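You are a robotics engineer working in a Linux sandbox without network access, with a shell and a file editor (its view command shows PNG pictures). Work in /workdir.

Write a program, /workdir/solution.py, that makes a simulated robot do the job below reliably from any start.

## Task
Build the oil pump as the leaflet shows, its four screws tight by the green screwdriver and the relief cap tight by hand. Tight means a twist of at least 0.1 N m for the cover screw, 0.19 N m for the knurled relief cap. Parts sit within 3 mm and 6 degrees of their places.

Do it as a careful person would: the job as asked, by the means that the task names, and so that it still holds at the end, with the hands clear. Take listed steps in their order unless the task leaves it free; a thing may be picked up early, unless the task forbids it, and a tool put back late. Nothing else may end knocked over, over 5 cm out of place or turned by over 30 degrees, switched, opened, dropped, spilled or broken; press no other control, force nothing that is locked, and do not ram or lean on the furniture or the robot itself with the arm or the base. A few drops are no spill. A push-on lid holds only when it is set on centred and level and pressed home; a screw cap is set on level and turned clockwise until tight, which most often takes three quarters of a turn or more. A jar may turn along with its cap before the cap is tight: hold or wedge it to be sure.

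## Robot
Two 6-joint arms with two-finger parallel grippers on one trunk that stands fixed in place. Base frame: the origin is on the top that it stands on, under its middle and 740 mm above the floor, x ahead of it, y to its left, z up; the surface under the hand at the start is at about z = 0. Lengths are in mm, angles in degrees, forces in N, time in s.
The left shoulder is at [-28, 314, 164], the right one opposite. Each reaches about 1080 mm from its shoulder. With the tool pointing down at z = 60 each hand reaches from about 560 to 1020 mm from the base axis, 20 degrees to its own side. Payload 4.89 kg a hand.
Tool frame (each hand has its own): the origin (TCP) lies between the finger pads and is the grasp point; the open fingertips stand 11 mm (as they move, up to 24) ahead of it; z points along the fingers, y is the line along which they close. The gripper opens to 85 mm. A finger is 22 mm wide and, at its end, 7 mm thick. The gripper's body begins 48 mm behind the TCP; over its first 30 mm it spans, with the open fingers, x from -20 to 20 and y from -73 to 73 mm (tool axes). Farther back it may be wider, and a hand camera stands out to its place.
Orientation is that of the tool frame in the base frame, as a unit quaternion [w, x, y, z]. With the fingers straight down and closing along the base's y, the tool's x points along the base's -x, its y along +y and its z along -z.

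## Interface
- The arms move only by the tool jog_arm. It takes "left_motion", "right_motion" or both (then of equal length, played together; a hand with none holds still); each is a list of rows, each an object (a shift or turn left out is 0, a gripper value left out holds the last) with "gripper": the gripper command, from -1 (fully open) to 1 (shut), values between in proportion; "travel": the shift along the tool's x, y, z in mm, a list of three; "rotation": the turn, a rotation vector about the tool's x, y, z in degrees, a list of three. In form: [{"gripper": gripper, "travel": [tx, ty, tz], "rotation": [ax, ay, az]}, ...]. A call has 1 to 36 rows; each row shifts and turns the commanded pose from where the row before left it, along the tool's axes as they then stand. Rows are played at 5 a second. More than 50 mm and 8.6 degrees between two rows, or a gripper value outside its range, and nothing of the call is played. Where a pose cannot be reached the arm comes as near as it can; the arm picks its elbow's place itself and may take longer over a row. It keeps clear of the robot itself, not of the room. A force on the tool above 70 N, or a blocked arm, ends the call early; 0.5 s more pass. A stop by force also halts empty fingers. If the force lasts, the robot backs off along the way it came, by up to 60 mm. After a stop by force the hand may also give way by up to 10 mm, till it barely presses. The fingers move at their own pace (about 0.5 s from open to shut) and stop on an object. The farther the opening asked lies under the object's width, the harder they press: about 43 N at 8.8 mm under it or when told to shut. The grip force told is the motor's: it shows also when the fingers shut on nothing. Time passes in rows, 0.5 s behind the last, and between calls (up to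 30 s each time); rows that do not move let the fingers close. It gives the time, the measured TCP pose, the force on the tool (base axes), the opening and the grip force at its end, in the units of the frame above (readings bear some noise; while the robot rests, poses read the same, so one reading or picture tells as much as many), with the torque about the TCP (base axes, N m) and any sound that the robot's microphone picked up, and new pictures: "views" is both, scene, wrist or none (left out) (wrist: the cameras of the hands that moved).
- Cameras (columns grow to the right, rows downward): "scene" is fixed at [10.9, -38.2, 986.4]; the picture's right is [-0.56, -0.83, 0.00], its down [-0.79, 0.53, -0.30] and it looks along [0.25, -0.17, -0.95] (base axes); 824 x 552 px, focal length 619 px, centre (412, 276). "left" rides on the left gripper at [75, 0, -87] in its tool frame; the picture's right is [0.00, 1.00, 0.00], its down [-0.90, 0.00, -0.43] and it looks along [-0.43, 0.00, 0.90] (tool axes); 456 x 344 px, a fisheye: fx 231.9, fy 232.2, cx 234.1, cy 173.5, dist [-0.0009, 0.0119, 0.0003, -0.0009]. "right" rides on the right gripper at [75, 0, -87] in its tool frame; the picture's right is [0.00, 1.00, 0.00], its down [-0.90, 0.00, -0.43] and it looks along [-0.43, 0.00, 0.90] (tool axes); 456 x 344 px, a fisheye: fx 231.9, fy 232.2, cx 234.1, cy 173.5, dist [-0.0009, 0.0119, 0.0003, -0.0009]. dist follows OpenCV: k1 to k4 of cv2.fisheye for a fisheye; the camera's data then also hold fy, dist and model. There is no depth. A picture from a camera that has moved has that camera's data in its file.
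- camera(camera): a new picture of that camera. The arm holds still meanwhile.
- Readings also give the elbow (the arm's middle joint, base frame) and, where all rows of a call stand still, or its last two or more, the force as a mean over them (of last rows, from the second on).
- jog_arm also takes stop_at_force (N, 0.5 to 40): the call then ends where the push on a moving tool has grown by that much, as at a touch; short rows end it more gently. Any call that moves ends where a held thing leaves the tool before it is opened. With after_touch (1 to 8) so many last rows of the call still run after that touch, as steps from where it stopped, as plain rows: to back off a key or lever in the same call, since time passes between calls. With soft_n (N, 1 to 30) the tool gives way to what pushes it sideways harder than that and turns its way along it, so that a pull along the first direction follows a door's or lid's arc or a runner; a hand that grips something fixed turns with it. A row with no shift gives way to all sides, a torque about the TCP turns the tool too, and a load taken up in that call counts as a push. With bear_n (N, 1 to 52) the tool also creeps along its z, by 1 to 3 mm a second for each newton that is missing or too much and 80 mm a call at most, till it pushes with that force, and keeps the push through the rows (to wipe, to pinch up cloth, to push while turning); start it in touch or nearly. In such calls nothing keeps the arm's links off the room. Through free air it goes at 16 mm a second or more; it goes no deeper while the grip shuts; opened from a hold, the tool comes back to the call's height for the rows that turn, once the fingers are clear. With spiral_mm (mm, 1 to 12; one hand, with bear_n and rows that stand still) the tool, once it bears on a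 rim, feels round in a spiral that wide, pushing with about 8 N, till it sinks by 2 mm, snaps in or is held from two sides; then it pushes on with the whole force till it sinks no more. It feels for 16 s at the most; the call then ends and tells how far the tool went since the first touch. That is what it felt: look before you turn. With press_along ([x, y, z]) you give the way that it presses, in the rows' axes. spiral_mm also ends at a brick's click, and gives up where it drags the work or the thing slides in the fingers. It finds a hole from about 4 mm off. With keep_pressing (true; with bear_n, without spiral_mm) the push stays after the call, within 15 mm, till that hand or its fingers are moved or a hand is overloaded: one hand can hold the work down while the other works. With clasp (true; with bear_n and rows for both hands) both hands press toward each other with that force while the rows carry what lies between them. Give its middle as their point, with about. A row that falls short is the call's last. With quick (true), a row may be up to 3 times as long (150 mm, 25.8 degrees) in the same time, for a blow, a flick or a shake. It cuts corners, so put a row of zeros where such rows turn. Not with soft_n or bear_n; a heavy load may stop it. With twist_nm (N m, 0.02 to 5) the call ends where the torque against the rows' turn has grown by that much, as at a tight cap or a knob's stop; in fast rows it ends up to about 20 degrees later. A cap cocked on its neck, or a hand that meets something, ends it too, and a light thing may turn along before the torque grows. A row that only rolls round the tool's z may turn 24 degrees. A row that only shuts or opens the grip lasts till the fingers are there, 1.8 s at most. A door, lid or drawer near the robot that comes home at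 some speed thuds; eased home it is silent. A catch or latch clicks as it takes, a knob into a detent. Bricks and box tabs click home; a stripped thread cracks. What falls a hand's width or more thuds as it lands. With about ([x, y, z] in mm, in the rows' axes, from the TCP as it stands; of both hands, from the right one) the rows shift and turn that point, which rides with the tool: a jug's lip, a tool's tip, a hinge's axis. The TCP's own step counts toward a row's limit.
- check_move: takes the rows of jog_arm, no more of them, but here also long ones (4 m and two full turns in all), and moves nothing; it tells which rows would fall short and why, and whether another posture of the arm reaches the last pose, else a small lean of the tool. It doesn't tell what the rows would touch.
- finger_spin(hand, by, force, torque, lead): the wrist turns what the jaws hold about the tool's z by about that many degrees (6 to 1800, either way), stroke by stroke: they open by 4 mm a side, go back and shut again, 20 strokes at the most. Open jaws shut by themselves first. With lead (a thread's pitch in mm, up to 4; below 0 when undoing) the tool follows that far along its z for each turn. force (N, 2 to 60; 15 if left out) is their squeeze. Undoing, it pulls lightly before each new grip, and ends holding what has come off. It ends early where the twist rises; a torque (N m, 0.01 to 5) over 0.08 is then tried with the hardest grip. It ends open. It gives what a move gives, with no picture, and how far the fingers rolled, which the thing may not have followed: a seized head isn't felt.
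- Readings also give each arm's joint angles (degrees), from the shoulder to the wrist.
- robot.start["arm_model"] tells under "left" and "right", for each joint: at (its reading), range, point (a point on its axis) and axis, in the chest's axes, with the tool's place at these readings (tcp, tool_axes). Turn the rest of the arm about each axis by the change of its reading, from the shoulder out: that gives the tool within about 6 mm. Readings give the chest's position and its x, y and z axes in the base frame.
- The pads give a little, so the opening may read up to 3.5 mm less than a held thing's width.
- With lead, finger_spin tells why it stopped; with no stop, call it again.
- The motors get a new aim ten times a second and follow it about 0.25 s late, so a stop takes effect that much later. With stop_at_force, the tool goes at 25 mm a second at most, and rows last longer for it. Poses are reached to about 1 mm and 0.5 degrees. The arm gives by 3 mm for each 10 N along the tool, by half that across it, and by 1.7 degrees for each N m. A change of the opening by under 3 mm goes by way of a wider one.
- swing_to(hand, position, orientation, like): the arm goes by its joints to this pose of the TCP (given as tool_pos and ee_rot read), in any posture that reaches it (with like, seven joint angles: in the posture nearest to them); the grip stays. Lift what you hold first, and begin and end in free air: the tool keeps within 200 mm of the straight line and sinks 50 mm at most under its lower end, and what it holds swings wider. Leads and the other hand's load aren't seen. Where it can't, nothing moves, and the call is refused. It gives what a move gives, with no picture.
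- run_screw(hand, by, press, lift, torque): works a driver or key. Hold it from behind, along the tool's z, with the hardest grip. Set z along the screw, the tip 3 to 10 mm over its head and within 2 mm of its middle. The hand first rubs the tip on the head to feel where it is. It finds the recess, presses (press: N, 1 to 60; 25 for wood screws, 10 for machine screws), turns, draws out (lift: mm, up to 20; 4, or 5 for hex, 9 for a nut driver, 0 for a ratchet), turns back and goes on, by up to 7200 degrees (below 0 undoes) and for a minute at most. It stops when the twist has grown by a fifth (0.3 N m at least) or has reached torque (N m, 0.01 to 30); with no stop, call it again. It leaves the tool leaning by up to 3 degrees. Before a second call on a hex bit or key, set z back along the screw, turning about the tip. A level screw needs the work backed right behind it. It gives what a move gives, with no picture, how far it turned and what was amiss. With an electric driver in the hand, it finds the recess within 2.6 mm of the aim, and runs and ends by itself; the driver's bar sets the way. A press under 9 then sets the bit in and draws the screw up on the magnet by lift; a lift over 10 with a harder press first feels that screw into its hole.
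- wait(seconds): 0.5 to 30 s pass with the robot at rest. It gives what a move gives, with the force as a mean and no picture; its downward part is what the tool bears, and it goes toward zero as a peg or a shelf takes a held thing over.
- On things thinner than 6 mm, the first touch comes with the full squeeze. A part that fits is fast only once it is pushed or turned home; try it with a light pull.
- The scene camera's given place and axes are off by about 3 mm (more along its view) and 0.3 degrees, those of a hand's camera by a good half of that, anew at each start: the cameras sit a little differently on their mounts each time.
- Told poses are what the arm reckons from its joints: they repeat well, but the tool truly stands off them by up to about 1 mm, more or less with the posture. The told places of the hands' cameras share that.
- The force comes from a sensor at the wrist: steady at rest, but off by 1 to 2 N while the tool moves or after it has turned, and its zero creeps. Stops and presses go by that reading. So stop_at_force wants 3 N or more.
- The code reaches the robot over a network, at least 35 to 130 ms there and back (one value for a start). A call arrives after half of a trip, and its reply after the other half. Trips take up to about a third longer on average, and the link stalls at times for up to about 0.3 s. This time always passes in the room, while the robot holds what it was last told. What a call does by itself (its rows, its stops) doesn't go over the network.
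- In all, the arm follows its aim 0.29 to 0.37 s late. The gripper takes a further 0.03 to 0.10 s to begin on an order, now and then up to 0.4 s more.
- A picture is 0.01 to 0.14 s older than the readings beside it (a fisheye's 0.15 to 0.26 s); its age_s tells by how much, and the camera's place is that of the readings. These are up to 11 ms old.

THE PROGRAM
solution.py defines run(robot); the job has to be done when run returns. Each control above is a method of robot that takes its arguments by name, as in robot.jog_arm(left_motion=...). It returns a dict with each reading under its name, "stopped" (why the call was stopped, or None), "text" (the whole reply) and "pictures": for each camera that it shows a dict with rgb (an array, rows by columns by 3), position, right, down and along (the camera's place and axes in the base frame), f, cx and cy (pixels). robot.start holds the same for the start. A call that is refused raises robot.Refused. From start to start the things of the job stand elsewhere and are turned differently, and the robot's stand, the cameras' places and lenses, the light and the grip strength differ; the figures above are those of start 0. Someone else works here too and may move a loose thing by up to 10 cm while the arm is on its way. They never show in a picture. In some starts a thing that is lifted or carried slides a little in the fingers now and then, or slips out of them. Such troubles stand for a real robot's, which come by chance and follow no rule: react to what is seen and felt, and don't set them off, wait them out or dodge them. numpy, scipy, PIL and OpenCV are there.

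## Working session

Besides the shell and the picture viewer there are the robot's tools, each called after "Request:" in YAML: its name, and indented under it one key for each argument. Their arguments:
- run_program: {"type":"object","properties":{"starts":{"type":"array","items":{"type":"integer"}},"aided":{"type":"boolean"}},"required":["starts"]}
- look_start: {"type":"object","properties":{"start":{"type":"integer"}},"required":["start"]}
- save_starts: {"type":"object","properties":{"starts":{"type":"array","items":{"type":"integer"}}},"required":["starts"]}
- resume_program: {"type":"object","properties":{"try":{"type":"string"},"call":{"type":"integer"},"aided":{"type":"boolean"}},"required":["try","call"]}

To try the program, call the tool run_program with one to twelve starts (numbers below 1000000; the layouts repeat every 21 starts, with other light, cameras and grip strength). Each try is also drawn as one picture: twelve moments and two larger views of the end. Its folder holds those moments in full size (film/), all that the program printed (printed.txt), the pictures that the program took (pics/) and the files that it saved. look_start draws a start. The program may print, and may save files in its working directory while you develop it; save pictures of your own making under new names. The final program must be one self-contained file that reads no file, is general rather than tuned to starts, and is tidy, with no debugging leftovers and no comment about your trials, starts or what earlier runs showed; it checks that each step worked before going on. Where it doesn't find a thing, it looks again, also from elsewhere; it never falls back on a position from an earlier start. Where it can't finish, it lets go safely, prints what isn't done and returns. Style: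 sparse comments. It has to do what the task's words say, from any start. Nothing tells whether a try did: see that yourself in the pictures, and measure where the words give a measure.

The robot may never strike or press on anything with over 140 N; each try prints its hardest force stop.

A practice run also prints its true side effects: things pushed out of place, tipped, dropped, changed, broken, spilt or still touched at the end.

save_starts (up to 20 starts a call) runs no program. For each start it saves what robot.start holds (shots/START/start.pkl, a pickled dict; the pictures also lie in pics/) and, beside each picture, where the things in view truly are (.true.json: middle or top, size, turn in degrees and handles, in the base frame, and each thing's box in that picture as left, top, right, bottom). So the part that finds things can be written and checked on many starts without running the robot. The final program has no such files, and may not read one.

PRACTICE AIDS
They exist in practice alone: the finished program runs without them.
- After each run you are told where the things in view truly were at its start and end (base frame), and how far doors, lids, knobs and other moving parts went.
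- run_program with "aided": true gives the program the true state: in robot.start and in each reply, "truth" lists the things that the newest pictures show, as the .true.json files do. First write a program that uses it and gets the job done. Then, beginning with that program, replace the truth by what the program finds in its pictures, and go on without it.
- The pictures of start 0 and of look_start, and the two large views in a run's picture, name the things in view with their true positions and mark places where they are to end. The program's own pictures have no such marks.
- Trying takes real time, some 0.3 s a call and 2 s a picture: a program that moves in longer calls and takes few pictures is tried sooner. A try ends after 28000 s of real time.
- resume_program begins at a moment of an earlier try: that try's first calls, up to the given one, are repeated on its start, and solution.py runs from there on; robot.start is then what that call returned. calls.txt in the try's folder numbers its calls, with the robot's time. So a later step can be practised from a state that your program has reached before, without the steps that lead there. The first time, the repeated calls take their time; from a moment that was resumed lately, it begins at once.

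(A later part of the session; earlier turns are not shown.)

```bash
cd /workdir; cat src/50_view.py src/52_edges.py src/53_find.py
```

```text
# ---------------------------------------------------------------- pictures

class View:
    """A picture with its camera's pose, and which of its pixels the robot leaves free."""

    def __init__(self, rig, picture, hand=None):
        self.hand = hand
        self.told = pose(picture["position"], np.column_stack([picture[k] for k in ("right", "down", "along")]))
        self.T = self.told @ rig.mount.get(hand, pose())
        self.focal = np.array([picture["f"], picture.get("fy", picture["f"])])
        self.centre = np.array([picture["cx"], picture["cy"]])
        self.dist = picture.get("dist")
        self.rgb = cv2.GaussianBlur(picture["rgb"], (0, 0), 0.6)
        self.shape = self.rgb.shape[:2]
        self.backdrop = None
        self.free = norm(self.pixels() - self.centre) < (1.02 * self.focal[0] if hand else 1e3)
        for side in HANDS:
            T, capsules = links(side, rig.q(side))
            balls = rig.hand_balls(side, load=None)
            if side == hand:
                balls = balls[balls[:, 2] > -90]
            arm = [[*p, r, 0] for a, b, r in capsules for p in np.linspace(a[0], b[0], int(norm(b - a)[0] / 25) + 2)]
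            balls[:, :3] = carry(T[0], balls[:, :3])
            self.free &= ~self.cover_balls(np.vstack([balls, arm]), 3.0)
            if rig.load[side]:
                hidden = np.zeros(self.shape, np.uint8)
                for outline in rims_of(rig.load[side][0].kind, 3.0):
                    self.paint(hidden, carry(T[0] @ rig.load[side][1], outline), 1)
                self.free &= hidden == 0

    @property
    def eye(self):
        return self.T[:3, 3]

    def pixels(self):
        return np.moveaxis(np.indices(self.shape, np.float32)[::-1], 0, -1)

    def project(self, points, T=None):
        T = self.T if T is None else T
        p = (points - T[:3, 3]) @ T[:3, :3]
        r = np.hypot(p[..., 0], p[..., 1]) + 1e-9
        off_axis = np.minimum(np.arctan2(r, p[..., 2]), 1.5)
        if self.dist is None:
            spread = np.tan(off_axis)
        else:
            spread = off_axis * np.polyval([*self.dist[::-1], 1], off_axis ** 2)
        return self.centre + self.focal * p[..., :2] * (spread / r)[..., None]

    def cast(self, points, level=0.0):
        """Where the lines of sight through points meet a level plane."""
        return self.eye + (points - self.eye) * (self.eye[2] - level) / np.maximum(self.eye[2] - points[..., 2:], 20)

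    def floor(self):
        """Where each pixel's line of sight meets the table."""
        flat = (self.pixels() - self.centre) / self.focal
        spread = norm(flat) + 1e-9
        off_axis = spread / np.polyval([*self.dist[::-1], 1], spread ** 2)
        rays = np.dstack([flat * (np.sin(off_axis) / spread)[..., None], np.cos(off_axis)]) @ self.T[:3, :3].T
        return self.eye + rays * self.eye[2] / np.maximum(-rays[..., 2:], 1e-3)

    def paint(self, image, points, value):
        """Fills the outline of a convex set of points."""
        points = points[angle(points - self.eye, self.T[:3, 2]) < 84]
        if len(points) > 2:
            cv2.fillConvexPoly(image, cv2.convexHull(np.int32(self.project(points) * 16)), value, shift=4)

    def sample(self, image, uv):
        flat = np.asarray(uv, np.float32).reshape(-1, 2)
        rows = np.resize(flat, (len(flat) // 1024 + 1, 1024, 2))
        values = cv2.remap(image, rows, None, cv2.INTER_LINEAR)
        return values.reshape(-1, *image.shape[2:])[:len(flat)].reshape(*uv.shape[:-1], *image.shape[2:])

    def cover_balls(self, balls, margin):
        mask = np.zeros(self.shape, np.uint8)
        to, radius = balls[:, :3] - self.eye, balls[:, 3] + margin
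        keep = (norm(to) > radius) & (angle(to, self.T[:3, 2]) < 100)
        to, half = unit(to[keep]), np.arcsin(radius[keep] / norm(to[keep]))[:, None, None]
        u = unit(np.cross(to, self.T[:3, 0] + 0.3 * self.T[:3, 1]))
        a = np.linspace(0, 2 * np.pi, 16, endpoint=False)[:, None]
        cone = np.cos(half) * to[:, None] + np.sin(half) * (np.cos(a) * u[:, None] + np.sin(a) * np.cross(to, u)[:, None])
        for outline in self.project(self.eye + cone):
            cv2.fillPoly(mask, [np.round(outline).astype(np.int32)], 1)
        return mask > 0


def lattice(low, high, step, z=0.0):
    x, y = (np.arange(a, b, step, dtype=float) for a, b in zip(low, high))
    return np.stack(np.broadcast_arrays(x[:, None], y, float(z)), -1)


def tints(rgb):
    """Brightness, red against green, and green against blue, on a log scale."""
    return np.log(rgb + np.float32(6)) @ np.array([[0.3, 1, 0], [0.5, -1, 1], [0.2, 0, -1]], np.float32)


def guess_station(views):
    """Where the red plate and the two racks stand on the green mat, and how plainly."""
    floor, stencil = lattice((0, -1100), (700, 600), 4, 10), lattice((-120, -340), (120.1, 280), 4, 3)
    plate, rack, rack2 = (Thing(k, pose()).distance(stencil) for k in ("base", "gear rack", "pin rack"))
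    fixed = np.minimum(plate, np.minimum(rack, rack2))
    ring = (plate < 0) & (Thing("base", pose()).distance(stencil + 15 * Z) > 4)
    band = (fixed > 4) & (fixed < 35)
    score = 0
    for view in views:
        tint = tints(view.rgb)
        green = (tint[..., 2] * 0.3 - tint[..., 1])[view.free & (tint[..., 0] > 3)]
        mat = np.median(tint[view.free & (tint[..., 0] > 3)][green > np.percentile(green, 85)], 0)
        tint = tint - mat
        is_mat = (tint[..., 1] < 0.11) & (np.abs(tint[..., 2]) < 0.2)
        is_red = (tint[..., 1] > 0.55) & (tint[..., 2] < 0.25)
        uv = view.project(floor)
        for mask, weights in ((2 * is_mat - 1, band - 1.0 * (fixed < 0)), (is_red, 5.0 * ring - 2 * band)):
            seen = view.sample((mask * view.free).astype(np.float32), uv)
            score = score + cv2.matchTemplate(seen, weights.astype(np.float32), cv2.TM_CCORR)
    i, j = np.unravel_index(score.argmax(), score.shape)
    rival = np.where(norm(np.moveaxis(np.indices(score.shape), 0, -1) - [i, j]) > 15, score, 0).max()
    return shift(*(floor[i, j] - stencil[0, 0])[:2]), score[i, j] - rival


# ---------------------------------------------------------------- fitting models to edges

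RAY_STEPS = np.array([1.5, 3, 5, 8, 12, 17, 23, 30, 38, 48, 60, 75])[:, None]
PROFILE = np.arange(-8, 8.1, 0.5)


def edges(thing, eye, others=()):
    """Points and directions of the edges that show from eye."""
    step = 1.2 + (thing.high - thing.low).max() / 70
    local = carry(inv(thing.T), eye)
    points, directions = [], []
    for solid in [*thing.solids, *HOLES.get(thing.kind, ())]:
        x, y, z, radius, _, half, corner = solid
        ring, normals = rim(solid, step)
        for level in {z - half, z + half}:
            points.append(ring + level * Z)
            directions.append(np.cross(Z, normals))
        to = (local - [x, y, 0]) * [1, 1, 0]
        if half and corner == radius < norm(to):
            for sign in (-1, 1):
                out = carry(turn(Z, sign * np.degrees(np.arccos(radius / norm(to)))), radius * unit(to))
                levels = np.arange(z - half + step / 2, z + half, step)[:, None]
                points.append(out + [x, y, 0] + levels * Z)
                directions.append(Z + 0 * levels)
    points, directions = carry(thing.T, np.vstack(points)), np.vstack(directions) @ thing.T[:3, :3].T
    rays = points[:, None] + RAY_STEPS * unit(eye - points)[:, None]
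    shown = thing.distance(rays).min(1) > -0.15
    for other in others:
        if other is not thing and other.distance(thing.middle) < thing.radius + 70:
            shown[shown] = other.distance(rays[shown]).min(1) > 0
    return points[shown], directions[shown]


def edge_offsets(view, points, directions, width):
    """Per edge point: its pixel and normal, the offset of the picture's edge along that, and its strength."""
    uv = view.project(points)
    along = view.project(points + 0.1 * directions) - uv
    normals = unit(along[:, ::-1] * [1, -1])
    profile = view.sample(view.rgb, uv[:, None] + PROFILE[:, None] * normals[:, None]).astype(np.float32)
    slope = norm((profile[:, 2:] - profile[:, :-2]) / (profile.mean(1, keepdims=True) + 25)) ** 2
    pull = slope * np.exp(-0.5 * (PROFILE[1:-1] / width) ** 2)
    total = pull.sum(1) + 1e-9
    offsets = pull @ PROFILE[1:-1] / total
    free = np.minimum(*(view.sample(view.free.view(np.uint8), uv + s * 2 * normals) for s in (-1, 1)))
    strength = total / width / (total / width + 0.04) * np.minimum(norm(along) / 0.1, 2) / 2
    return uv, normals, offsets, strength * free


def nudge(amounts):
    return pose(amounts[:3]) @ turn(amounts[3:])


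def edge_equations(view, thing, width, moves, others=()):
    """Weighted pixel offsets of the thing's edges, and how each of the small moves changes them."""
    points, directions = edges(thing, view.eye, others)
    if not len(points):
        return np.zeros((0, len(moves))), np.zeros(0)
    uv, normals, offsets, strength = edge_offsets(view, points, directions, width)
    weight = np.sqrt(strength / (1 + (offsets / (0.6 * width)) ** 2))
    slopes = np.stack([dot(view.project(carry(move, points)) - uv, normals) for move in moves], 1)
    return slopes * weight[:, None], offsets * weight


def solve(equations, spreads, drift):
    """The least-squares step; spreads is how far each unknown may stray, drift how far it has."""
    A, b = (np.concatenate(part) for part in zip(*equations))
    prior = 4.0 / np.square(spreads)
    return np.linalg.solve(A.T @ A + np.diag(prior), A.T @ b - prior * drift)


def calibrate(rig, views):
    """Fits the station's place and both camera mounts to the edges of the pump base."""
    steps = np.eye(6)
    spreads = np.array([30, 30, 0.5, 0.05, 0.05, 0.2] + [2, 2, 2, 0.25, 0.25, 0.25] * 2)
    rough, drift = rig.station, np.zeros(18)
    for width in (5, 5, 4, 4, 3, 3, 2, 2, 1.5, 1.5, 1.2, 1.2, 1, 1, 1, 1):
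        base, equations = Thing("base", rig.station), []
        for view in views:
            moves = [base.T @ nudge(s) @ inv(base.T) for s in steps]
            moves += [view.T @ inv(nudge(s * (view.hand == hand))) @ inv(view.T) for hand in HANDS for s in steps]
            equations.append(edge_equations(view, base, width, moves))
        drift += 1.4 * solve(equations, spreads, drift)
        rig.station = rough @ nudge(drift[:6])
        rig.mount = {hand: nudge(drift[6 * i + 6:6 * i + 12]) for i, hand in enumerate(HANDS)}
        for view in views:
            view.T = view.told @ rig.mount[view.hand]


def fit_edges(thing, views, spreads, others=(), frame=np.eye(4), widths=(2, 2, 1.5, 1.5, 1.2, 1.2, 1, 1)):
    """Moves the thing onto its edges; spreads says how far it may shift and turn about frame's axes."""
    rough, drift = thing.T, np.zeros(6)
    pivot = pose(thing.middle, frame[:3, :3])
    moves = [pivot @ nudge(step) @ inv(pivot) for step in np.eye(6)]
    for width in widths:
        drift += 1.4 * solve([edge_equations(v, thing, width, moves, others) for v in views], spreads, drift)
        thing.T = pivot @ nudge(drift) @ inv(pivot) @ rough
    return drift


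def support(thing, view, moves, others=()):
    """How plainly the view shows the thing's edges after each of the moves."""
    points, directions = edges(thing, view.eye, others)
    turns = moves[:, :3, :3].transpose(0, 2, 1)
    points = points @ turns + moves[:, None, :3, 3]
    uv = view.project(points)
    along = view.project(points + 0.1 * directions @ turns) - uv
    weight = np.minimum(norm(along) / 0.1, 2) * view.sample(view.free.view(np.uint8), uv)
    contrasts = []
    for step in (1.3 * unit(along[..., ::-1] * [1, -1]), 1.3 * unit(along)):
        a, b = (view.sample(view.rgb, uv + s * step).astype(np.float32) for s in (-1, 1))
        change = norm((a - b) / ((a + b) / 2 + 25))
        contrasts.append(change / (change + 0.2))
    return ((contrasts[0] - contrasts[1]) * weight).sum(1) / (weight.sum(1) + 10)


# ---------------------------------------------------------------- finding parts by their outlines

# Mean and spread of the tints of each surface, taken against those of the mat.
PAINTS = {
    "bright": ((0.55, 0.14, -0.16), (0.45, 0.06, 0.06)), "mirror": ((-0.4, 0.12, -0.06), (0.5, 0.07, 0.08)),
    "black": ((-1.5, 0.12, -0.12), (0.5, 0.1, 0.11)), "sheen": ((-0.7, 0.22, -0.12), (0.4, 0.06, 0.07)),
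    "brass": ((0.2, 0.21, 0.08), (0.45, 0.07, 0.1)), "gold": ((-0.2, 0.53, 0.87), (0.6, 0.15, 0.28)),
    "gleam": ((0.6, 0.24, 0.3), (0.4, 0.13, 0.28)), "blue": ((-0.3, -0.38, -0.65), (0.7, 0.16, 0.2)),
    "green": ((0.1, -0.28, 0.38), (0.35, 0.11, 0.12)),
}
STEEL, DARK, BRONZE = ("bright", "mirror"), ("black", "sheen"), ("gold", "gleam")
LOOKS = {
    "dowel": [STEEL], "housing": [("blue",)], "drive": [STEEL] * 3, "idler": [STEEL, DARK, STEEL],
    "cover": [("bright",)], "bush": [BRONZE] * 2, "screw": [("brass",)] * 2, "piston": [STEEL],
    "spring": [("gold",)], "cap": [BRONZE], "driver": [DARK, STEEL, ("green",), DARK, ("green",)],
}
COUNTS = dict.fromkeys(LOOKS, 1) | {"dowel": 2, "bush": 2, "screw": 4}
MAT, LINE, PLATE, RACK, BLOCK = range(1, 6)
FACES = {("base", 0): BLOCK, ("base", 1): PLATE, ("gear rack", 0): RACK, ("pin rack", 0): RACK}
MARKS = {"base": [slab(7.5, 43, 7, 7, -41, corner=0)],
         "gear rack": [rod(4, 16, 17, 44, 120), rod(4, 16, 17, -64, 240)],
         "pin rack": [rod(4, 12, 13, 39, -299), rod(4, 12, 13, -59, -161)]}
LEAN = turn(Y, 26.8)
SOCKETS = [("dowel", (-40, -173 - 38 * i, 4)) for i in range(2)] + [("screw", (20, -173 - 38 * i, 4)) for i in range(4)]


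def density(tint, mean, spread):
    spread = np.float32(spread)
    return np.exp(-0.5 * np.square((tint - np.float32(mean)) / spread) @ np.ones(3, np.float32)) / spread.prod(-1)


def fixed(rig):
    return [t for t in rig.things if t.built or t.kind not in LOOKS]


def loose(rig):
    held = [load[0] for load in rig.load.values() if load]
    return [t for t in rig.things if t.kind in LOOKS and not t.built and t not in held]


def ground_labels(rig, view):
    """Which fixed surface each pixel would show with no part in the way; 0 where that is not known."""
    x, y, _ = np.moveaxis(carry(inv(rig.station), view.floor()), -1, 0)
    labels = np.select([(np.abs(x + 10) > 290) | (y < -377) | (y > 480), np.abs(y - 300) > 8.5, np.abs(y - 300) < 3.5],
                       [0, MAT, LINE]).astype(np.uint8)
    solids = [(solid[2] + solid[5], FACES.get((thing.kind, i), 0), thing.T, solid) for thing in fixed(rig)
              for i, solid in enumerate([*thing.solids, *HOLES.get(thing.kind, ()), *MARKS.get(thing.kind, ())])]
    for _, label, T, solid in sorted(solids, key=lambda s: s[0] + s[2][2, 3] - 0.1 * bool(s[1])):
        rims = ends(solid, 1 + max(solid[3:5]) / 6, 2.5)
        view.paint(labels, carry(T, np.linspace(*rims, int(solid[5] / 25) + 2).reshape(-1, 3)), 0)
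        if label:
            view.paint(labels, carry(T, ends(solid, 6, -2.0)[1]), label)
    return labels * view.free


def local_mean(tint, where, spread):
    """The tint of a surface as it varies across the picture, leaving out whatever lies on it."""
    small, where = tint[1::3, 1::3], where[1::3, 1::3]
    mean = np.broadcast_to(np.median(small[where], 0), small.shape)
    for blur, slack in ((13, 1.7), (4.5, 1.3)):
        weight = np.float32(where & (norm((small - mean) / spread) < slack))[..., None]
        sums = cv2.GaussianBlur(np.dstack([(small - mean) * weight, weight]), (0, 0), blur)
        mean = mean + sums[..., :3] / (sums[..., 3:] + 0.01)
    return cv2.resize(mean, tint.shape[1::-1])


def read_backdrop(rig, view):
    """Per pixel: the tints against the mat, how well the fixed surface explains them, and if that is known."""
    labels, tint = ground_labels(rig, view), tints(view.rgb)
    if np.count_nonzero(labels == MAT) < 400:
        return np.zeros((*view.shape, 5), np.float32)
    mat = local_mean(tint, labels == MAT, (0.7, 0.07, 0.12))
    noise = np.sqrt(1 + np.square(30 * np.exp(-tint[..., :1])) * np.float32([0, 1, 1]))
    change, known = tint - mat, labels == MAT
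    for label, spread in ((LINE, (1, 3, 6)), (PLATE, (1.5, 4, 1.3)), (RACK, (1, 1, 1)), (BLOCK, (1, 1, 1))):
        where = labels == label
        if where[1::3, 1::3].sum() > 15:
            own = local_mean(tint, where, np.multiply(spread, (0.35, 0.07, 0.12)))
            change[where], noise[where] = (tint - own)[where], noise[where] * spread
            known |= where
    fit = density(change, 0, noise * (0.1, 0.027, 0.03))
    fit += 0.4 * density(change, (-0.45, 0.01, 0), noise * (0.4, 0.04, 0.05))
    return np.dstack([tint - mat, np.log(fit + 1e-3) * view.free, known]).astype(np.float32)


def shadow(image, view, outlines, origin, cell, values=itertools.repeat(1)):
    """Draws solids as the view casts them on the level of origin; image rows go along x."""
    for points, value in zip(outlines, values):
        spots = (view.cast(points, origin[2]) - origin)[:, 1::-1] / cell
        cv2.fillConvexPoly(image, cv2.convexHull(np.int32(spots * 16)), value, shift=4)


@functools.cache
def rims_of(kind, grow=0.0):
    return [ends(solid, max(solid[3:5]) / 2.5, grow).reshape(-1, 3) for solid in SHAPES[kind]]


def evidence(rig, view, plane, others, looks=(None,)):
    """Over a lattice: where the view tells anything, then per look how much it speaks for a new part (-1 to 1)."""
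    if view.backdrop is None:
        view.backdrop = read_backdrop(rig, view)
    values = view.sample(view.backdrop, view.project(plane))
    tint, ground = values[..., :3], np.exp(values[..., 3])
    taken = np.zeros(ground.shape, np.uint8)
    for other in others:
        outlines = [carry(other.T, r) for r in rims_of(other.kind, 1.0)]
        shadow(taken, view, outlines, plane[0, 0], plane[1, 0, 0] - plane[0, 0, 0])
    known = np.float32((ground > 60) | ((values[..., 4] > 0.99) & (taken == 0)))
    if looks[0] is None:
        odds = [25 / ground]
    else:
        fits = {name: density(tint, *paint) for name, paint in PAINTS.items()}
        rival = ground / 3 + 0.06 * sum(fits.values()) + 1
        odds = [(np.max([fits[name] for name in look], 0) + 1) / rival for look in looks]
    return np.array([known] + [np.clip(np.log(o) / 2.3, -1, 1) * known for o in odds], np.float32)


def sharpness(view, points):
    """Pixels per square millimetre of a level plane at points."""
    to = view.eye - points
    return (view.focal[0] / norm(to)) ** 2 * np.clip(unit(to)[..., 2], 0, 1)


def best_views(views, point, count=6):
    """The sharpest views of point, from different sides as far as possible."""
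    ring = point + 12 * np.vstack([np.eye(3), -np.eye(3)])
    worth = np.array([sharpness(v, point) * v.sample(v.free.view(np.uint8), v.project(ring)).mean() ** 2 for v in views])
    sides, chosen = np.array([v.eye - point for v in views]), []
    while len(chosen) < count and worth.max() > 0.12:
        chosen.append(views[worth.argmax()])
        worth = worth * np.minimum(angle(sides, sides[worth.argmax()]) / 25, 1)
    return chosen


def match(rig, views, kind, centre, reach, turns, levels, others):
    """The part's best pose near centre; turns are its attitudes and levels the heights of its lowest point."""
    part = Thing(kind, pose())
    middle, cell = part.middle, max(part.radius / (26 if reach < 10 else 16), 0.9)
    looks = list(dict.fromkeys(LOOKS[kind]))
    holes = [ends(hole, 6)[1] for hole in HOLES.get(kind, ()) if hole[3] > 8]
    rims = [r - middle for r in rims_of(kind, -0.5 * cell) + holes]
    marks = np.array([looks.index(look) + 1 for look in LOOKS[kind]] + [0] * len(holes))
    rests = -((np.vstack(rims_of(kind)) - middle) @ turns[:, 2, :3].T).min(0)
    steps = np.arange(-int(reach / cell), int(reach / cell) + 1) * cell
    spots = np.stack(np.meshgrid(centre[0] + steps, centre[1] + steps, levels, indexing="ij"), -1).reshape(-1, 3)
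    half = reach + 1.35 * part.radius + 14
    plane = lattice(centre[:2] - half, centre[:2] + half, cell, centre[2])
    maps = []
    for view in views:
        layers = evidence(rig, view, plane, others, looks)
        layers[1:] -= 0.08 * (1 - layers[0])
        maps.append(layers * np.float32(np.minimum(sharpness(view, plane), 1.5) * cell ** 2))

    def total(k, places, area=False):
        result, anchor = 0, places.mean(0)
        outlines = [anchor + carry(turns[k], r) for r in rims]
        for view, layers in zip(views, maps):
            seen = view.cast(anchor, centre[2])
            size = int(np.abs(view.cast(np.vstack(outlines), centre[2]) - seen).max() / cell) + 1
            order = np.argsort([r[0, 2] * dot(turns[k][:3, 2], view.eye - anchor) for r in rims])
            stencil = np.zeros((2 * size + 1,) * 2, np.uint8)
            shadow(stencil, view, [outlines[i] for i in order], seen - size * cell * (X + Y), cell, marks[order].tolist())
            sums = sum(cv2.filter2D(layers[0 if area else i], -1, np.float32(stencil == i), borderType=cv2.BORDER_CONSTANT)
                       for i in range(1, len(layers)))
            result = result + view.sample(sums, (view.cast(places, centre[2]) - plane[0, 0])[:, 1::-1] / cell)
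        return result

    scores = np.array([total(k, spots + rest * Z) for k, rest in enumerate(rests)])
    k, i = np.unravel_index(scores.argmax(), scores.shape)
    place = spots[i] + rests[k] * Z
    part.T = pose(place) @ turns[k] @ pose(-middle)
    part.score = float(scores[k, i])
    part.quality = part.score / (total(k, place[None], True)[0] + 30)
    return part


def attitudes(kind):
    """Groups of attitudes in which a part may rest; the first is the usual one."""
    if kind in PLATES:
        return [np.array([turn(Z, yaw) for yaw in range(0, 180, 10)])]
    if kind == "driver":
        return [np.array([turn(Z, yaw) @ turn(Y, 86.5) for yaw in range(0, 360, 8)])]
    tilts = {"drive": (41, 69.5, 90, 108), "idler": (41, 70, 90, 120.5), "bush": (72, 90), "screw": (86,)}
    yaws = range(0, 360 if kind in tilts else 180, 20)
    groups = [[pose()]] + [[turn(Z, yaw) @ turn(Y, tilt) for yaw in yaws] for tilt in tilts.get(kind, (90,))]
    return [np.array(group) for group in groups + [[DOWN]] * (kind in ("bush", "screw"))]


def lowest(thing):
    return carry(thing.T, np.vstack(rims_of(thing.kind)))[:, 2].min()


def upright(part):
    return angle(part.axis, Z) < 3


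def support_levels(rig, point, reach):
    """Heights on which a part near point may rest."""
    solids = [(t.T, s) for t in rig.things if t.built or t.kind in MARKS for s in t.solids if min(s[3:5]) > 8]
    return sorted({0} | {round(T[2, 3] + s[2] + s[5]) for T, s in solids
                         if (np.abs(carry(inv(T), point) - s[:3])[:2] < s[3:5] + reach).all()})


def polish(rig, views, part, others):
    """Betters a rough match by a finer search and then by the part's edges."""
    level, R = lowest(part), pose(R=part.T[:3, :3])
    turns, levels, spreads = [R], [level], [3, 3, 0.01, 0.01, 0.01, 0.01]
    if part.kind in (*PLATES, "driver"):
        turns, spreads[5] = [turn(Z, yaw) @ R for yaw in range(-6, 7, 2)], 3
    elif not upright(part):
        turns, spreads[5] = [turn(Z, yaw) @ R for yaw in range(-12, 13, 3)], 2
        if min(t.distance(carry(part.T, part.skin(4))).min() for t in others + fixed(rig)) < 2:
            turns = [T @ turn(Y, lean) for T in turns for lean in (-12, -6, 0, 6, 12)]
            levels, spreads = np.unique(np.clip(level + np.arange(-4, 5, 2.0), 0, None)), [2, 2, 1, 2, 2, 2]
    part = match(rig, views, part.kind, part.middle, 6, np.array(turns), levels, others)
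    fit_edges(part, views, spreads, others + fixed(rig))
    part.found = rig.now["time"]
    return part


def identify(rig, views, seed, area, others):
    """The part that best explains a blob of that area at seed, or None."""
    def worth(part):
        return part.score * max(part.quality, 0) ** 0.3 * (1 if upright(part) else 0.93)

    patch = lattice(seed[:2] - 6, seed[:2] + 6.1, 1.5, seed[2])
    found = []
    for kind, looks in LOOKS.items():
        hints = [np.maximum(evidence(rig, v, patch, others, looks)[1:].max(0), 0).mean() for v in views]
        model = Thing(kind, pose())
        if np.mean(hints) > 0.08 and area > 0.2 * model.volume ** (2 / 3):
            levels = support_levels(rig, seed, model.radius / 2)
            for turns in attitudes(kind):
                part = match(rig, views, kind, seed, 0.8 * model.radius + 5, turns, levels, others)
                if part.distance(seed) < 12 and part.quality > 0.15:
                    found.append(part)
    found = sorted(found, key=worth, reverse=True)[:4]
    return max((polish(rig, views, p, others) for p in found if worth(p) > 0.75 * worth(found[0])), key=worth, default=None)


def seeds(rig, views, low, high, others):
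    """Points at which most views show something not yet explained, and the area of it; the largest first."""
    maps, planes = [], [lattice(low, high, 2.0, z) for z in (9, 20, 32, 43)]
    for plane in planes:
        sums = np.zeros((2, *plane.shape[:2]), np.float32)
        for view in views:
            sharp = np.minimum(sharpness(view, plane), 1)
            rows, columns = (np.flatnonzero((sharp > 0.25).any(axis)) for axis in (1, 0))
            if len(rows) > 1 and len(columns) > 1:
                window = np.s_[rows[0]:rows[-1] + 1, columns[0]:columns[-1] + 1]
                sums[:, window[0], window[1]] += evidence(rig, view, plane[window], others) * sharp[window]
        maps.append(cv2.GaussianBlur(sums[1] / (sums[0] + 0.25), (0, 0), 0.8))
    best = np.max(maps, 0)
    blobs = ndimage.label(best > 0.3)[0]
    areas = 4 * np.bincount(blobs.ravel())
    bulk = cv2.GaussianBlur(np.maximum(best, 0), (0, 0), 3) * (best > 0.4)
    peaks = np.argwhere((bulk == ndimage.maximum_filter(bulk, 7)) & (bulk > 0))
    level = np.argmax([cv2.GaussianBlur(m, (0, 0), 2) for m in maps], 0)
    return [(planes[level[i, j]][i, j], areas[blobs[i, j]]) for i, j in sorted(peaks, key=lambda p: -bulk[tuple(p)])]


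def place_leaflet(rig, views):
    """The leaflet's pose, from where the mat is hidden."""
    stencil = np.pad(np.full((12, 210), -1, np.float32), ((12, 0), (15, 15)), constant_values=1)
    plane = carry(rig.station, lattice((130, -370), (300, 330), 2.0))
    seen = np.max([-evidence(rig, v, plane, ())[1] * (sharpness(v, plane) > 0.15) for v in views], 0)
    options = []
    for yaw in range(-10, 11):
        turned = cv2.warpAffine(stencil, cv2.getRotationMatrix2D((119.5, 11.5), yaw, 1) + [[0, 0, 0], [0, 0, 22]], (240, 68))
        score = cv2.matchTemplate(np.pad(np.maximum(seen, 0) - np.float32(0.5), ((22, 22), (0, 0))), turned, cv2.TM_CCORR)
        i, j = np.unravel_index(score.argmax(), score.shape)
        options.append((score[i, j], pose(plane[i + 12, j + 120]) @ turn(Z, yaw) @ LEAN))
    return max(options, key=lambda option: option[0])[1]


def sunken(rig, part):
    """Whether the part would lie partly inside something fixed."""
    return min(t.distance(carry(part.T, part.skin(4))).min() for t in fixed(rig)) < -2.5


def discover(rig, views, low, high):
    """Adds the parts that the views show between two corners and that are not yet known."""
    for kind, place in SOCKETS:
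        part = Thing(kind, rig.station @ pose(place))
        near = best_views(views, part.middle)
        inside = (low < part.middle[:2]).all() and (part.middle[:2] < high).all()
        if inside and len(near) > 1 and all(t.distance(part.middle) > 3 for t in loose(rig)):
            part = match(rig, near, kind, part.middle, 1, pose()[None], [part.T[2, 3]], loose(rig))
            if part.quality > -0.2:
                rig.things.append(polish(rig, near, part, loose(rig)))
    for _ in range(2):
        count = len(rig.things)
        for seed, area in seeds(rig, views, low, high, loose(rig)):
            near, others = best_views(views, seed), [t for t in loose(rig) if t.distance(seed) < 170]
            patch = lattice(seed[:2] - 2, seed[:2] + 2.1, 1.0, seed[2])
            known, odds = sum((evidence(rig, v, patch, others).mean((1, 2)) for v in near), np.zeros(2))
            part = identify(rig, near, seed, area, others) if known > 1.3 and odds > 0.35 * known else None
            if part and part.quality > 0.22 and not sunken(rig, part):
                rig.things.append(part)
        if len(rig.things) == count:
            break
```

```bash
cd /workdir; grep -h "TAKE" runs/027_start*/trace.txt | grep -v "tilt 0 .*pitch 0 " | head -80; ls runs | tail -15
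```

```text
[753 p60 c404] TAKE screw [  44.9 -337.2   20.6] tilt 0 right cost 3.6 w11/27 pitch 12 to [-20.  43.  33.] 0
[806 p62 c430] TAKE screw [  82.1 -361.6   20.6] tilt 0 right cost 4.6 w11/27 pitch 24 to [ 20. -43.  33.] 0
[854 p64 c456] TAKE driver [ 150.3 -221.5   14.7] tilt 86 right cost 0.0 w33/50 pitch 90 to False False
[741 p59 c401] TAKE screw [  82.6 -310.8   20.2] tilt 0 right cost 3.4 w11/27 pitch 12 to [-20.  43.  33.] 0
[798 p61 c430] TAKE screw [  45.1 -355.2   20.2] tilt 0 right cost 4.5 w11/27 pitch 24 to [ 20. -43.  33.] 0
[871 p63 c460] TAKE driver [ 150.2 -237.8   14.3] tilt 86 right cost 0.0 w33/50 pitch 90 to False False
[207 p36 c116] TAKE dowel [ -40.5 -172.9   24.5] tilt 0 right cost 1.8 w8/24 pitch 11 to [-0.  45.  16.5] 0
[324 p40 c170] TAKE housing [-106.6  -44.8    9. ] tilt 0 right cost 3.1 w58/74 pitch 11 to [ 0.  0. 28.] 0
[371 p42 c196] TAKE drive [-12.1 315.   16.1] tilt 107 left cost 18.7 w37/53 pitch 87 to [124.2 147.   18.7] 89
[433 p44 c220] TAKE drive [130.2 179.4  18.6] tilt 90 right cost 5.0 w12/28 pitch 47 to [-0.  16.  17.5] 0
[517 p50 c264] TAKE idler [112.9  84.2  18.1] tilt 120 right cost 14.1 w12/21 pitch 88 to [110.5 196.4  18.7] 89
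[553 p52 c283] TAKE idler [130.2 179.8  18.7] tilt 90 right cost 6.1 w12/28 pitch 59 to [ -0.  -16.   17.5] 0
[881 p68 c467] TAKE screw [  54.3 -233.3   20. ] tilt 0 right cost 3.2 w11/27 pitch 11 to [-20.  43.  33.] 0
[922 p70 c492] TAKE screw [ 125.4 -106.9    4.3] tilt 86 right cost 23.7 w6/12 pitch 87 to [140.   57.3   3. ] 86
[960 p72 c511] TAKE screw [130.   40.3   4.4] tilt 85 right cost 9.9 w11/20 pitch 48 to [130.  40.   0.] 0
[1050 p76 c559] TAKE driver [ 134.3 -221.9   14.1] tilt 86 right cost 0.0 w33/50 pitch 90 to False False
[240 p37 c131] TAKE dowel [ -39.8 -172.9   24.5] tilt 0 right cost 2.1 w8/24 pitch 11 to [ 0.  45.  16.5] 0
[331 p39 c158] TAKE dowel [ -39.8 -210.9   24.5] tilt 0 right cost 1.7 w8/24 pitch 11 to [  0.  -45.   16.5] 0
[382 p41 c184] TAKE housing [137.4 114.6   9.6] tilt 0 left cost 2.5 w58/74 pitch 12 to [ 0.  0. 28.] 0
[491 p44 c220] TAKE housing [-190.1  220.7    9.8] tilt 0 left cost 2.5 w58/74 pitch 12 to [ 0.  0. 28.] 0
[619 p47 c262] TAKE housing [-190.3  220.2    9.9] tilt 0 left cost 2.5 w58/74 pitch 12 to [ 0.  0. 28.] 0
[746 p50 c303] TAKE housing [-190.6  219.7    9.7] tilt 0 left cost 2.5 w58/74 pitch 12 to [ 0.  0. 28.] 0
[872 p53 c343] TAKE housing [-190.5  220.6   10. ] tilt 0 left cost 2.5 w58/74 pitch 12 to [ 0.  0. 28.] 0
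[1002 p56 c384] TAKE housing [-190.8  219.9    9.7] tilt 0 left cost 2.5 w58/74 pitch 12 to [ 0.  0. 28.] 0
[1128 p59 c425] TAKE housing [-189.8  220.3    9.8] tilt 0 left cost 2.5 w58/74 pitch 12 to [ 0.  0. 28.] 0
[1179 p63 c450] TAKE housing [-194.7  213.     9.6] tilt 0 left cost 4.8 w58/74 pitch 11 to [ 0.  0. 28.] 0
[1257 p65 c484] TAKE housing [ 0.  -0.  42.6] tilt 0 left cost 2.1 w58/74 pitch 12 to [ 0.  0. 28.] 0
[1313 p67 c513] TAKE housing [ 0. -0. 43.] tilt 0 left cost 2.1 w58/74 pitch 12 to [ 0.  0. 28.] 0
[235 p38 c127] TAKE dowel [ -40.1 -211.    24.5] tilt 0 right cost 2.1 w8/24 pitch 12 to [-0.  45.  16.5] 0
[324 p40 c156] TAKE dowel [ -40.1 -173.2   24.5] tilt 0 right cost 1.8 w8/24 pitch 11 to [  0.  -45.   16.5] 0
[508 p46 c244] TAKE idler [-100.8  288.1   26. ] tilt 0 left cost 2.1 w12/28 pitch 12 to [ -0.  -16.   17.5] 0
[690 p52 c339] TAKE bush [  2.9 292.7  10.5] tilt 0 right cost 4.9 w25/41 pitch 23 to [  0. -16.  47.] 0
[757 p54 c368] TAKE screw [  75.3 -261.1   20.4] tilt 0 right cost 3.3 w11/27 pitch 11 to [20. 43. 33.] 0
[823 p56 c397] TAKE screw [  20.  -172.9   24. ] tilt 0 right cost 3.4 w11/27 pitch 12 to [-20. -43.  33.] 0
[894 p58 c426] TAKE screw [-153.4 -293.7   20.4] tilt 0 right cost 3.5 w11/27 pitch 12 to [-20.  43.  33.] 0
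[962 p60 c456] TAKE screw [ -19.1 -344.    20.4] tilt 0 right cost 3.5 w11/27 pitch 12 to [ 20. -43.  33.] 0
[1022 p62 c483] TAKE driver [ 130.3 -252.5   14.5] tilt 86 right cost 0.0 w33/50 pitch 90 to False False
[212 p37 c121] TAKE dowel [ -40.1 -172.6   24.5] tilt 0 right cost 1.7 w8/24 pitch 11 to [ 0.  45.  16.5] 0
[319 p41 c171] TAKE housing [130.9 205.7   9.3] tilt 0 right cost 3.3 w58/74 pitch 11 to [ 0.  0. 28.] 0
[365 p43 c196] TAKE drive [-162.9  241.1   33.8] tilt 0 left cost 1.9 w12/28 pitch 12 to [ 0.  16.  17.5] 0
[554 p51 c301] TAKE bush [-102.1  161.8   10.3] tilt 0 right cost 5.1 w25/41 pitch 24 to [  0. -16.  47.] 0
[604 p58 c335] TAKE bush [-100.1  143.    10.3] tilt 0 left cost 5.4 w25/41 pitch 11 to [130.   80.    0.3] 0
[833 p68 c457] TAKE screw [-175.2  -50.6   20.3] tilt 0 right cost 5.5 w11/27 pitch 35 to [ 20. -43.  33.] 0
[876 p70 c484] TAKE driver [ 132.1 -203.    14.4] tilt 86 right cost 0.0 w33/50 pitch 90 to False False
[417 p47 c226] TAKE drive [-247.8   86.1   16.5] tilt 108 right cost 8.2 w12/21 pitch 48 to [ 0.  16.  17.5] 0
[819 p63 c444] TAKE screw [  82.3 -283.9   20.4] tilt 0 right cost 3.2 w11/27 pitch 11 to [ 20. -43.  33.] 0
[862 p65 c470] TAKE driver [ 153.9 -248.6   14.5] tilt 86 right cost 0.0 w33/50 pitch 90 to False False
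[221 p37 c122] TAKE dowel [ -40.1 -172.8   24.5] tilt 0 right cost 1.8 w8/24 pitch 11 to [ 0.  45.  16.5] 0
[334 p41 c174] TAKE housing [161.1 133.8   9.7] tilt 0 right cost 2.2 w58/74 pitch 12 to [ 0.  0. 28.] 0
[418 p45 c224] TAKE idler [-110.6  -34.    26.2] tilt 0 right cost 2.7 w12/28 pitch 23 to [  0.  -16.   17.5] 0
[571 p51 c312] TAKE bush [-102.9   81.9   10.7] tilt 0 left cost 5.2 w25/41 pitch 24 to [  0. -16.  47.] 0
[821 p61 c446] TAKE driver [ 122.6 -247.2   14.8] tilt 86 right cost 0.0 w33/50 pitch 90 to False False
[423 p45 c215] TAKE drive [-43.5 314.3  16.7] tilt 107 right cost 6.9 w12/28 pitch 48 to [ 0.  16.  17.5] 0
[764 p59 c427] TAKE screw [  20.3 -331.6   20.7] tilt 0 right cost 3.6 w11/27 pitch 12 to [ 20. -43.  33.] 0
[818 p61 c456] TAKE driver [ 147.  -221.8   14.8] tilt 86 right cost 0.0 w33/50 pitch 90 to False False
[549 p55 c285] TAKE idler [ 68.4 -88.6  18.2] tilt 90 right cost 10.4 w12/21 pitch 77 to [  0.  -16.   17.5] 0
025_start16
026_start3
026_start8
027_start0
027_start1
027_start13
027_start14
027_start16
027_start18
027_start2
027_start3
027_start4
027_start6
027_start7
027_start8
```

```bash
cd /workdir; grep -A12 "TAKE drive\|TAKE idler" runs/027_start0/trace.txt | head -70; echo ------; grep -A10 "TAKE drive" runs/027_start14/trace.txt | head -60
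```

```text
------
[371 p42 c196] TAKE drive [-12.1 315.   16.1] tilt 107 left cost 18.7 w37/53 pitch 87 to [124.2 147.   18.7] 89
[392 p43 c202]   there True true-belief [-0.9 -1.8 -0. ] tilt 108
[399 p43 c205]   gap 38.0 off [-0.1  0.  -0.2]
[420 p44 c214]   hover drive gap 38.0 true-belief [-0.2 -1.5 -1. ] tilt 90
[428 p44 c216]   sink [124.3 146.4  20.3] row 14: touch
[433 p44 c220] TAKE drive [130.2 179.4  18.6] tilt 90 right cost 5.0 w12/28 pitch 47 to [-0.  16.  17.5] 0
[448 p45 c226]   there True true-belief [-0.7 -1.4 -0.6] tilt 90
[455 p45 c229]   gap 11.6 off [ 0.   0.  -0.2]
[465 p46 c235]   hover drive gap 11.6 true-belief [-0.5 -0.1 -2. ] tilt 1
[465 p46 c235]   station [ 0.1 -0.  -0. ]
[475 p46 c238]   sink [ 0.1 15.7 19.2] row 19: touch
[487 p46 c245]   sink tool [ -0.   15.6 108.4] row 14: touch
[489 p46 c247]   proud drive -0.6
[489 p46 c247] DONE drive
[489 p46 c247] TAKE idler [115.4  63.6  25.5] tilt 0 right cost 0.6 w12/28 pitch 0 to [ -0.  -16.   17.5] 0
[495 p47 c252]   there False true-belief [-2.9 21.4 -7.5] tilt 122
--
[1050 p76 c559] TAKE driver [ 134.3 -221.9   14.1] tilt 86 right cost 0.0 w33/50 pitch 90 to False False
[1058 p77 c564]   there True true-belief [-0.2 -4.2  0.9] tilt 0
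[1065 p77 c567]   gap 33.3 off [ 0.6  0.  -0.6]
[1087 p78 c578]   sighted by left (array([ 1.2,  0. , -3.3]), array([-0., -0.,  0.])) true-belief [ 3.8  0.2 -0.6] tilt 86
[1094 p78 c581]   gap 24.1 off [0.4 0.  0.7]
[1097 p78 c583] HANDED to left (array([ 0. ,  0.2, -0.5]), array([-0.2,  0. , -0. ])) 24.1
[1099 p79 c585]   sighted by right (array([ 0. ,  1.3, -0.2]), array([ 0.5, -0. , -0. ])) true-belief [ 4.3  0.  -0.7] tilt 86
[1101 p79 c587] !! setback: stopped on the way: stopped in row 2 (right hand): the arm was blocked; the commanded pose is now the measured one
[1104 p79 c589] !! setback: stopped on the way: stopped in row 2 (right hand): the arm was blocked (forearm on something outside); the commanded pose is now the measured one
[1118 p79 c596]   gap 33.3 off [0.3 0.  0.7]
[1122 p79 c598] HANDED to right (array([ 0.6,  0. , -0.7]), array([ 0. , -0.1,  0. ])) 33.3
```

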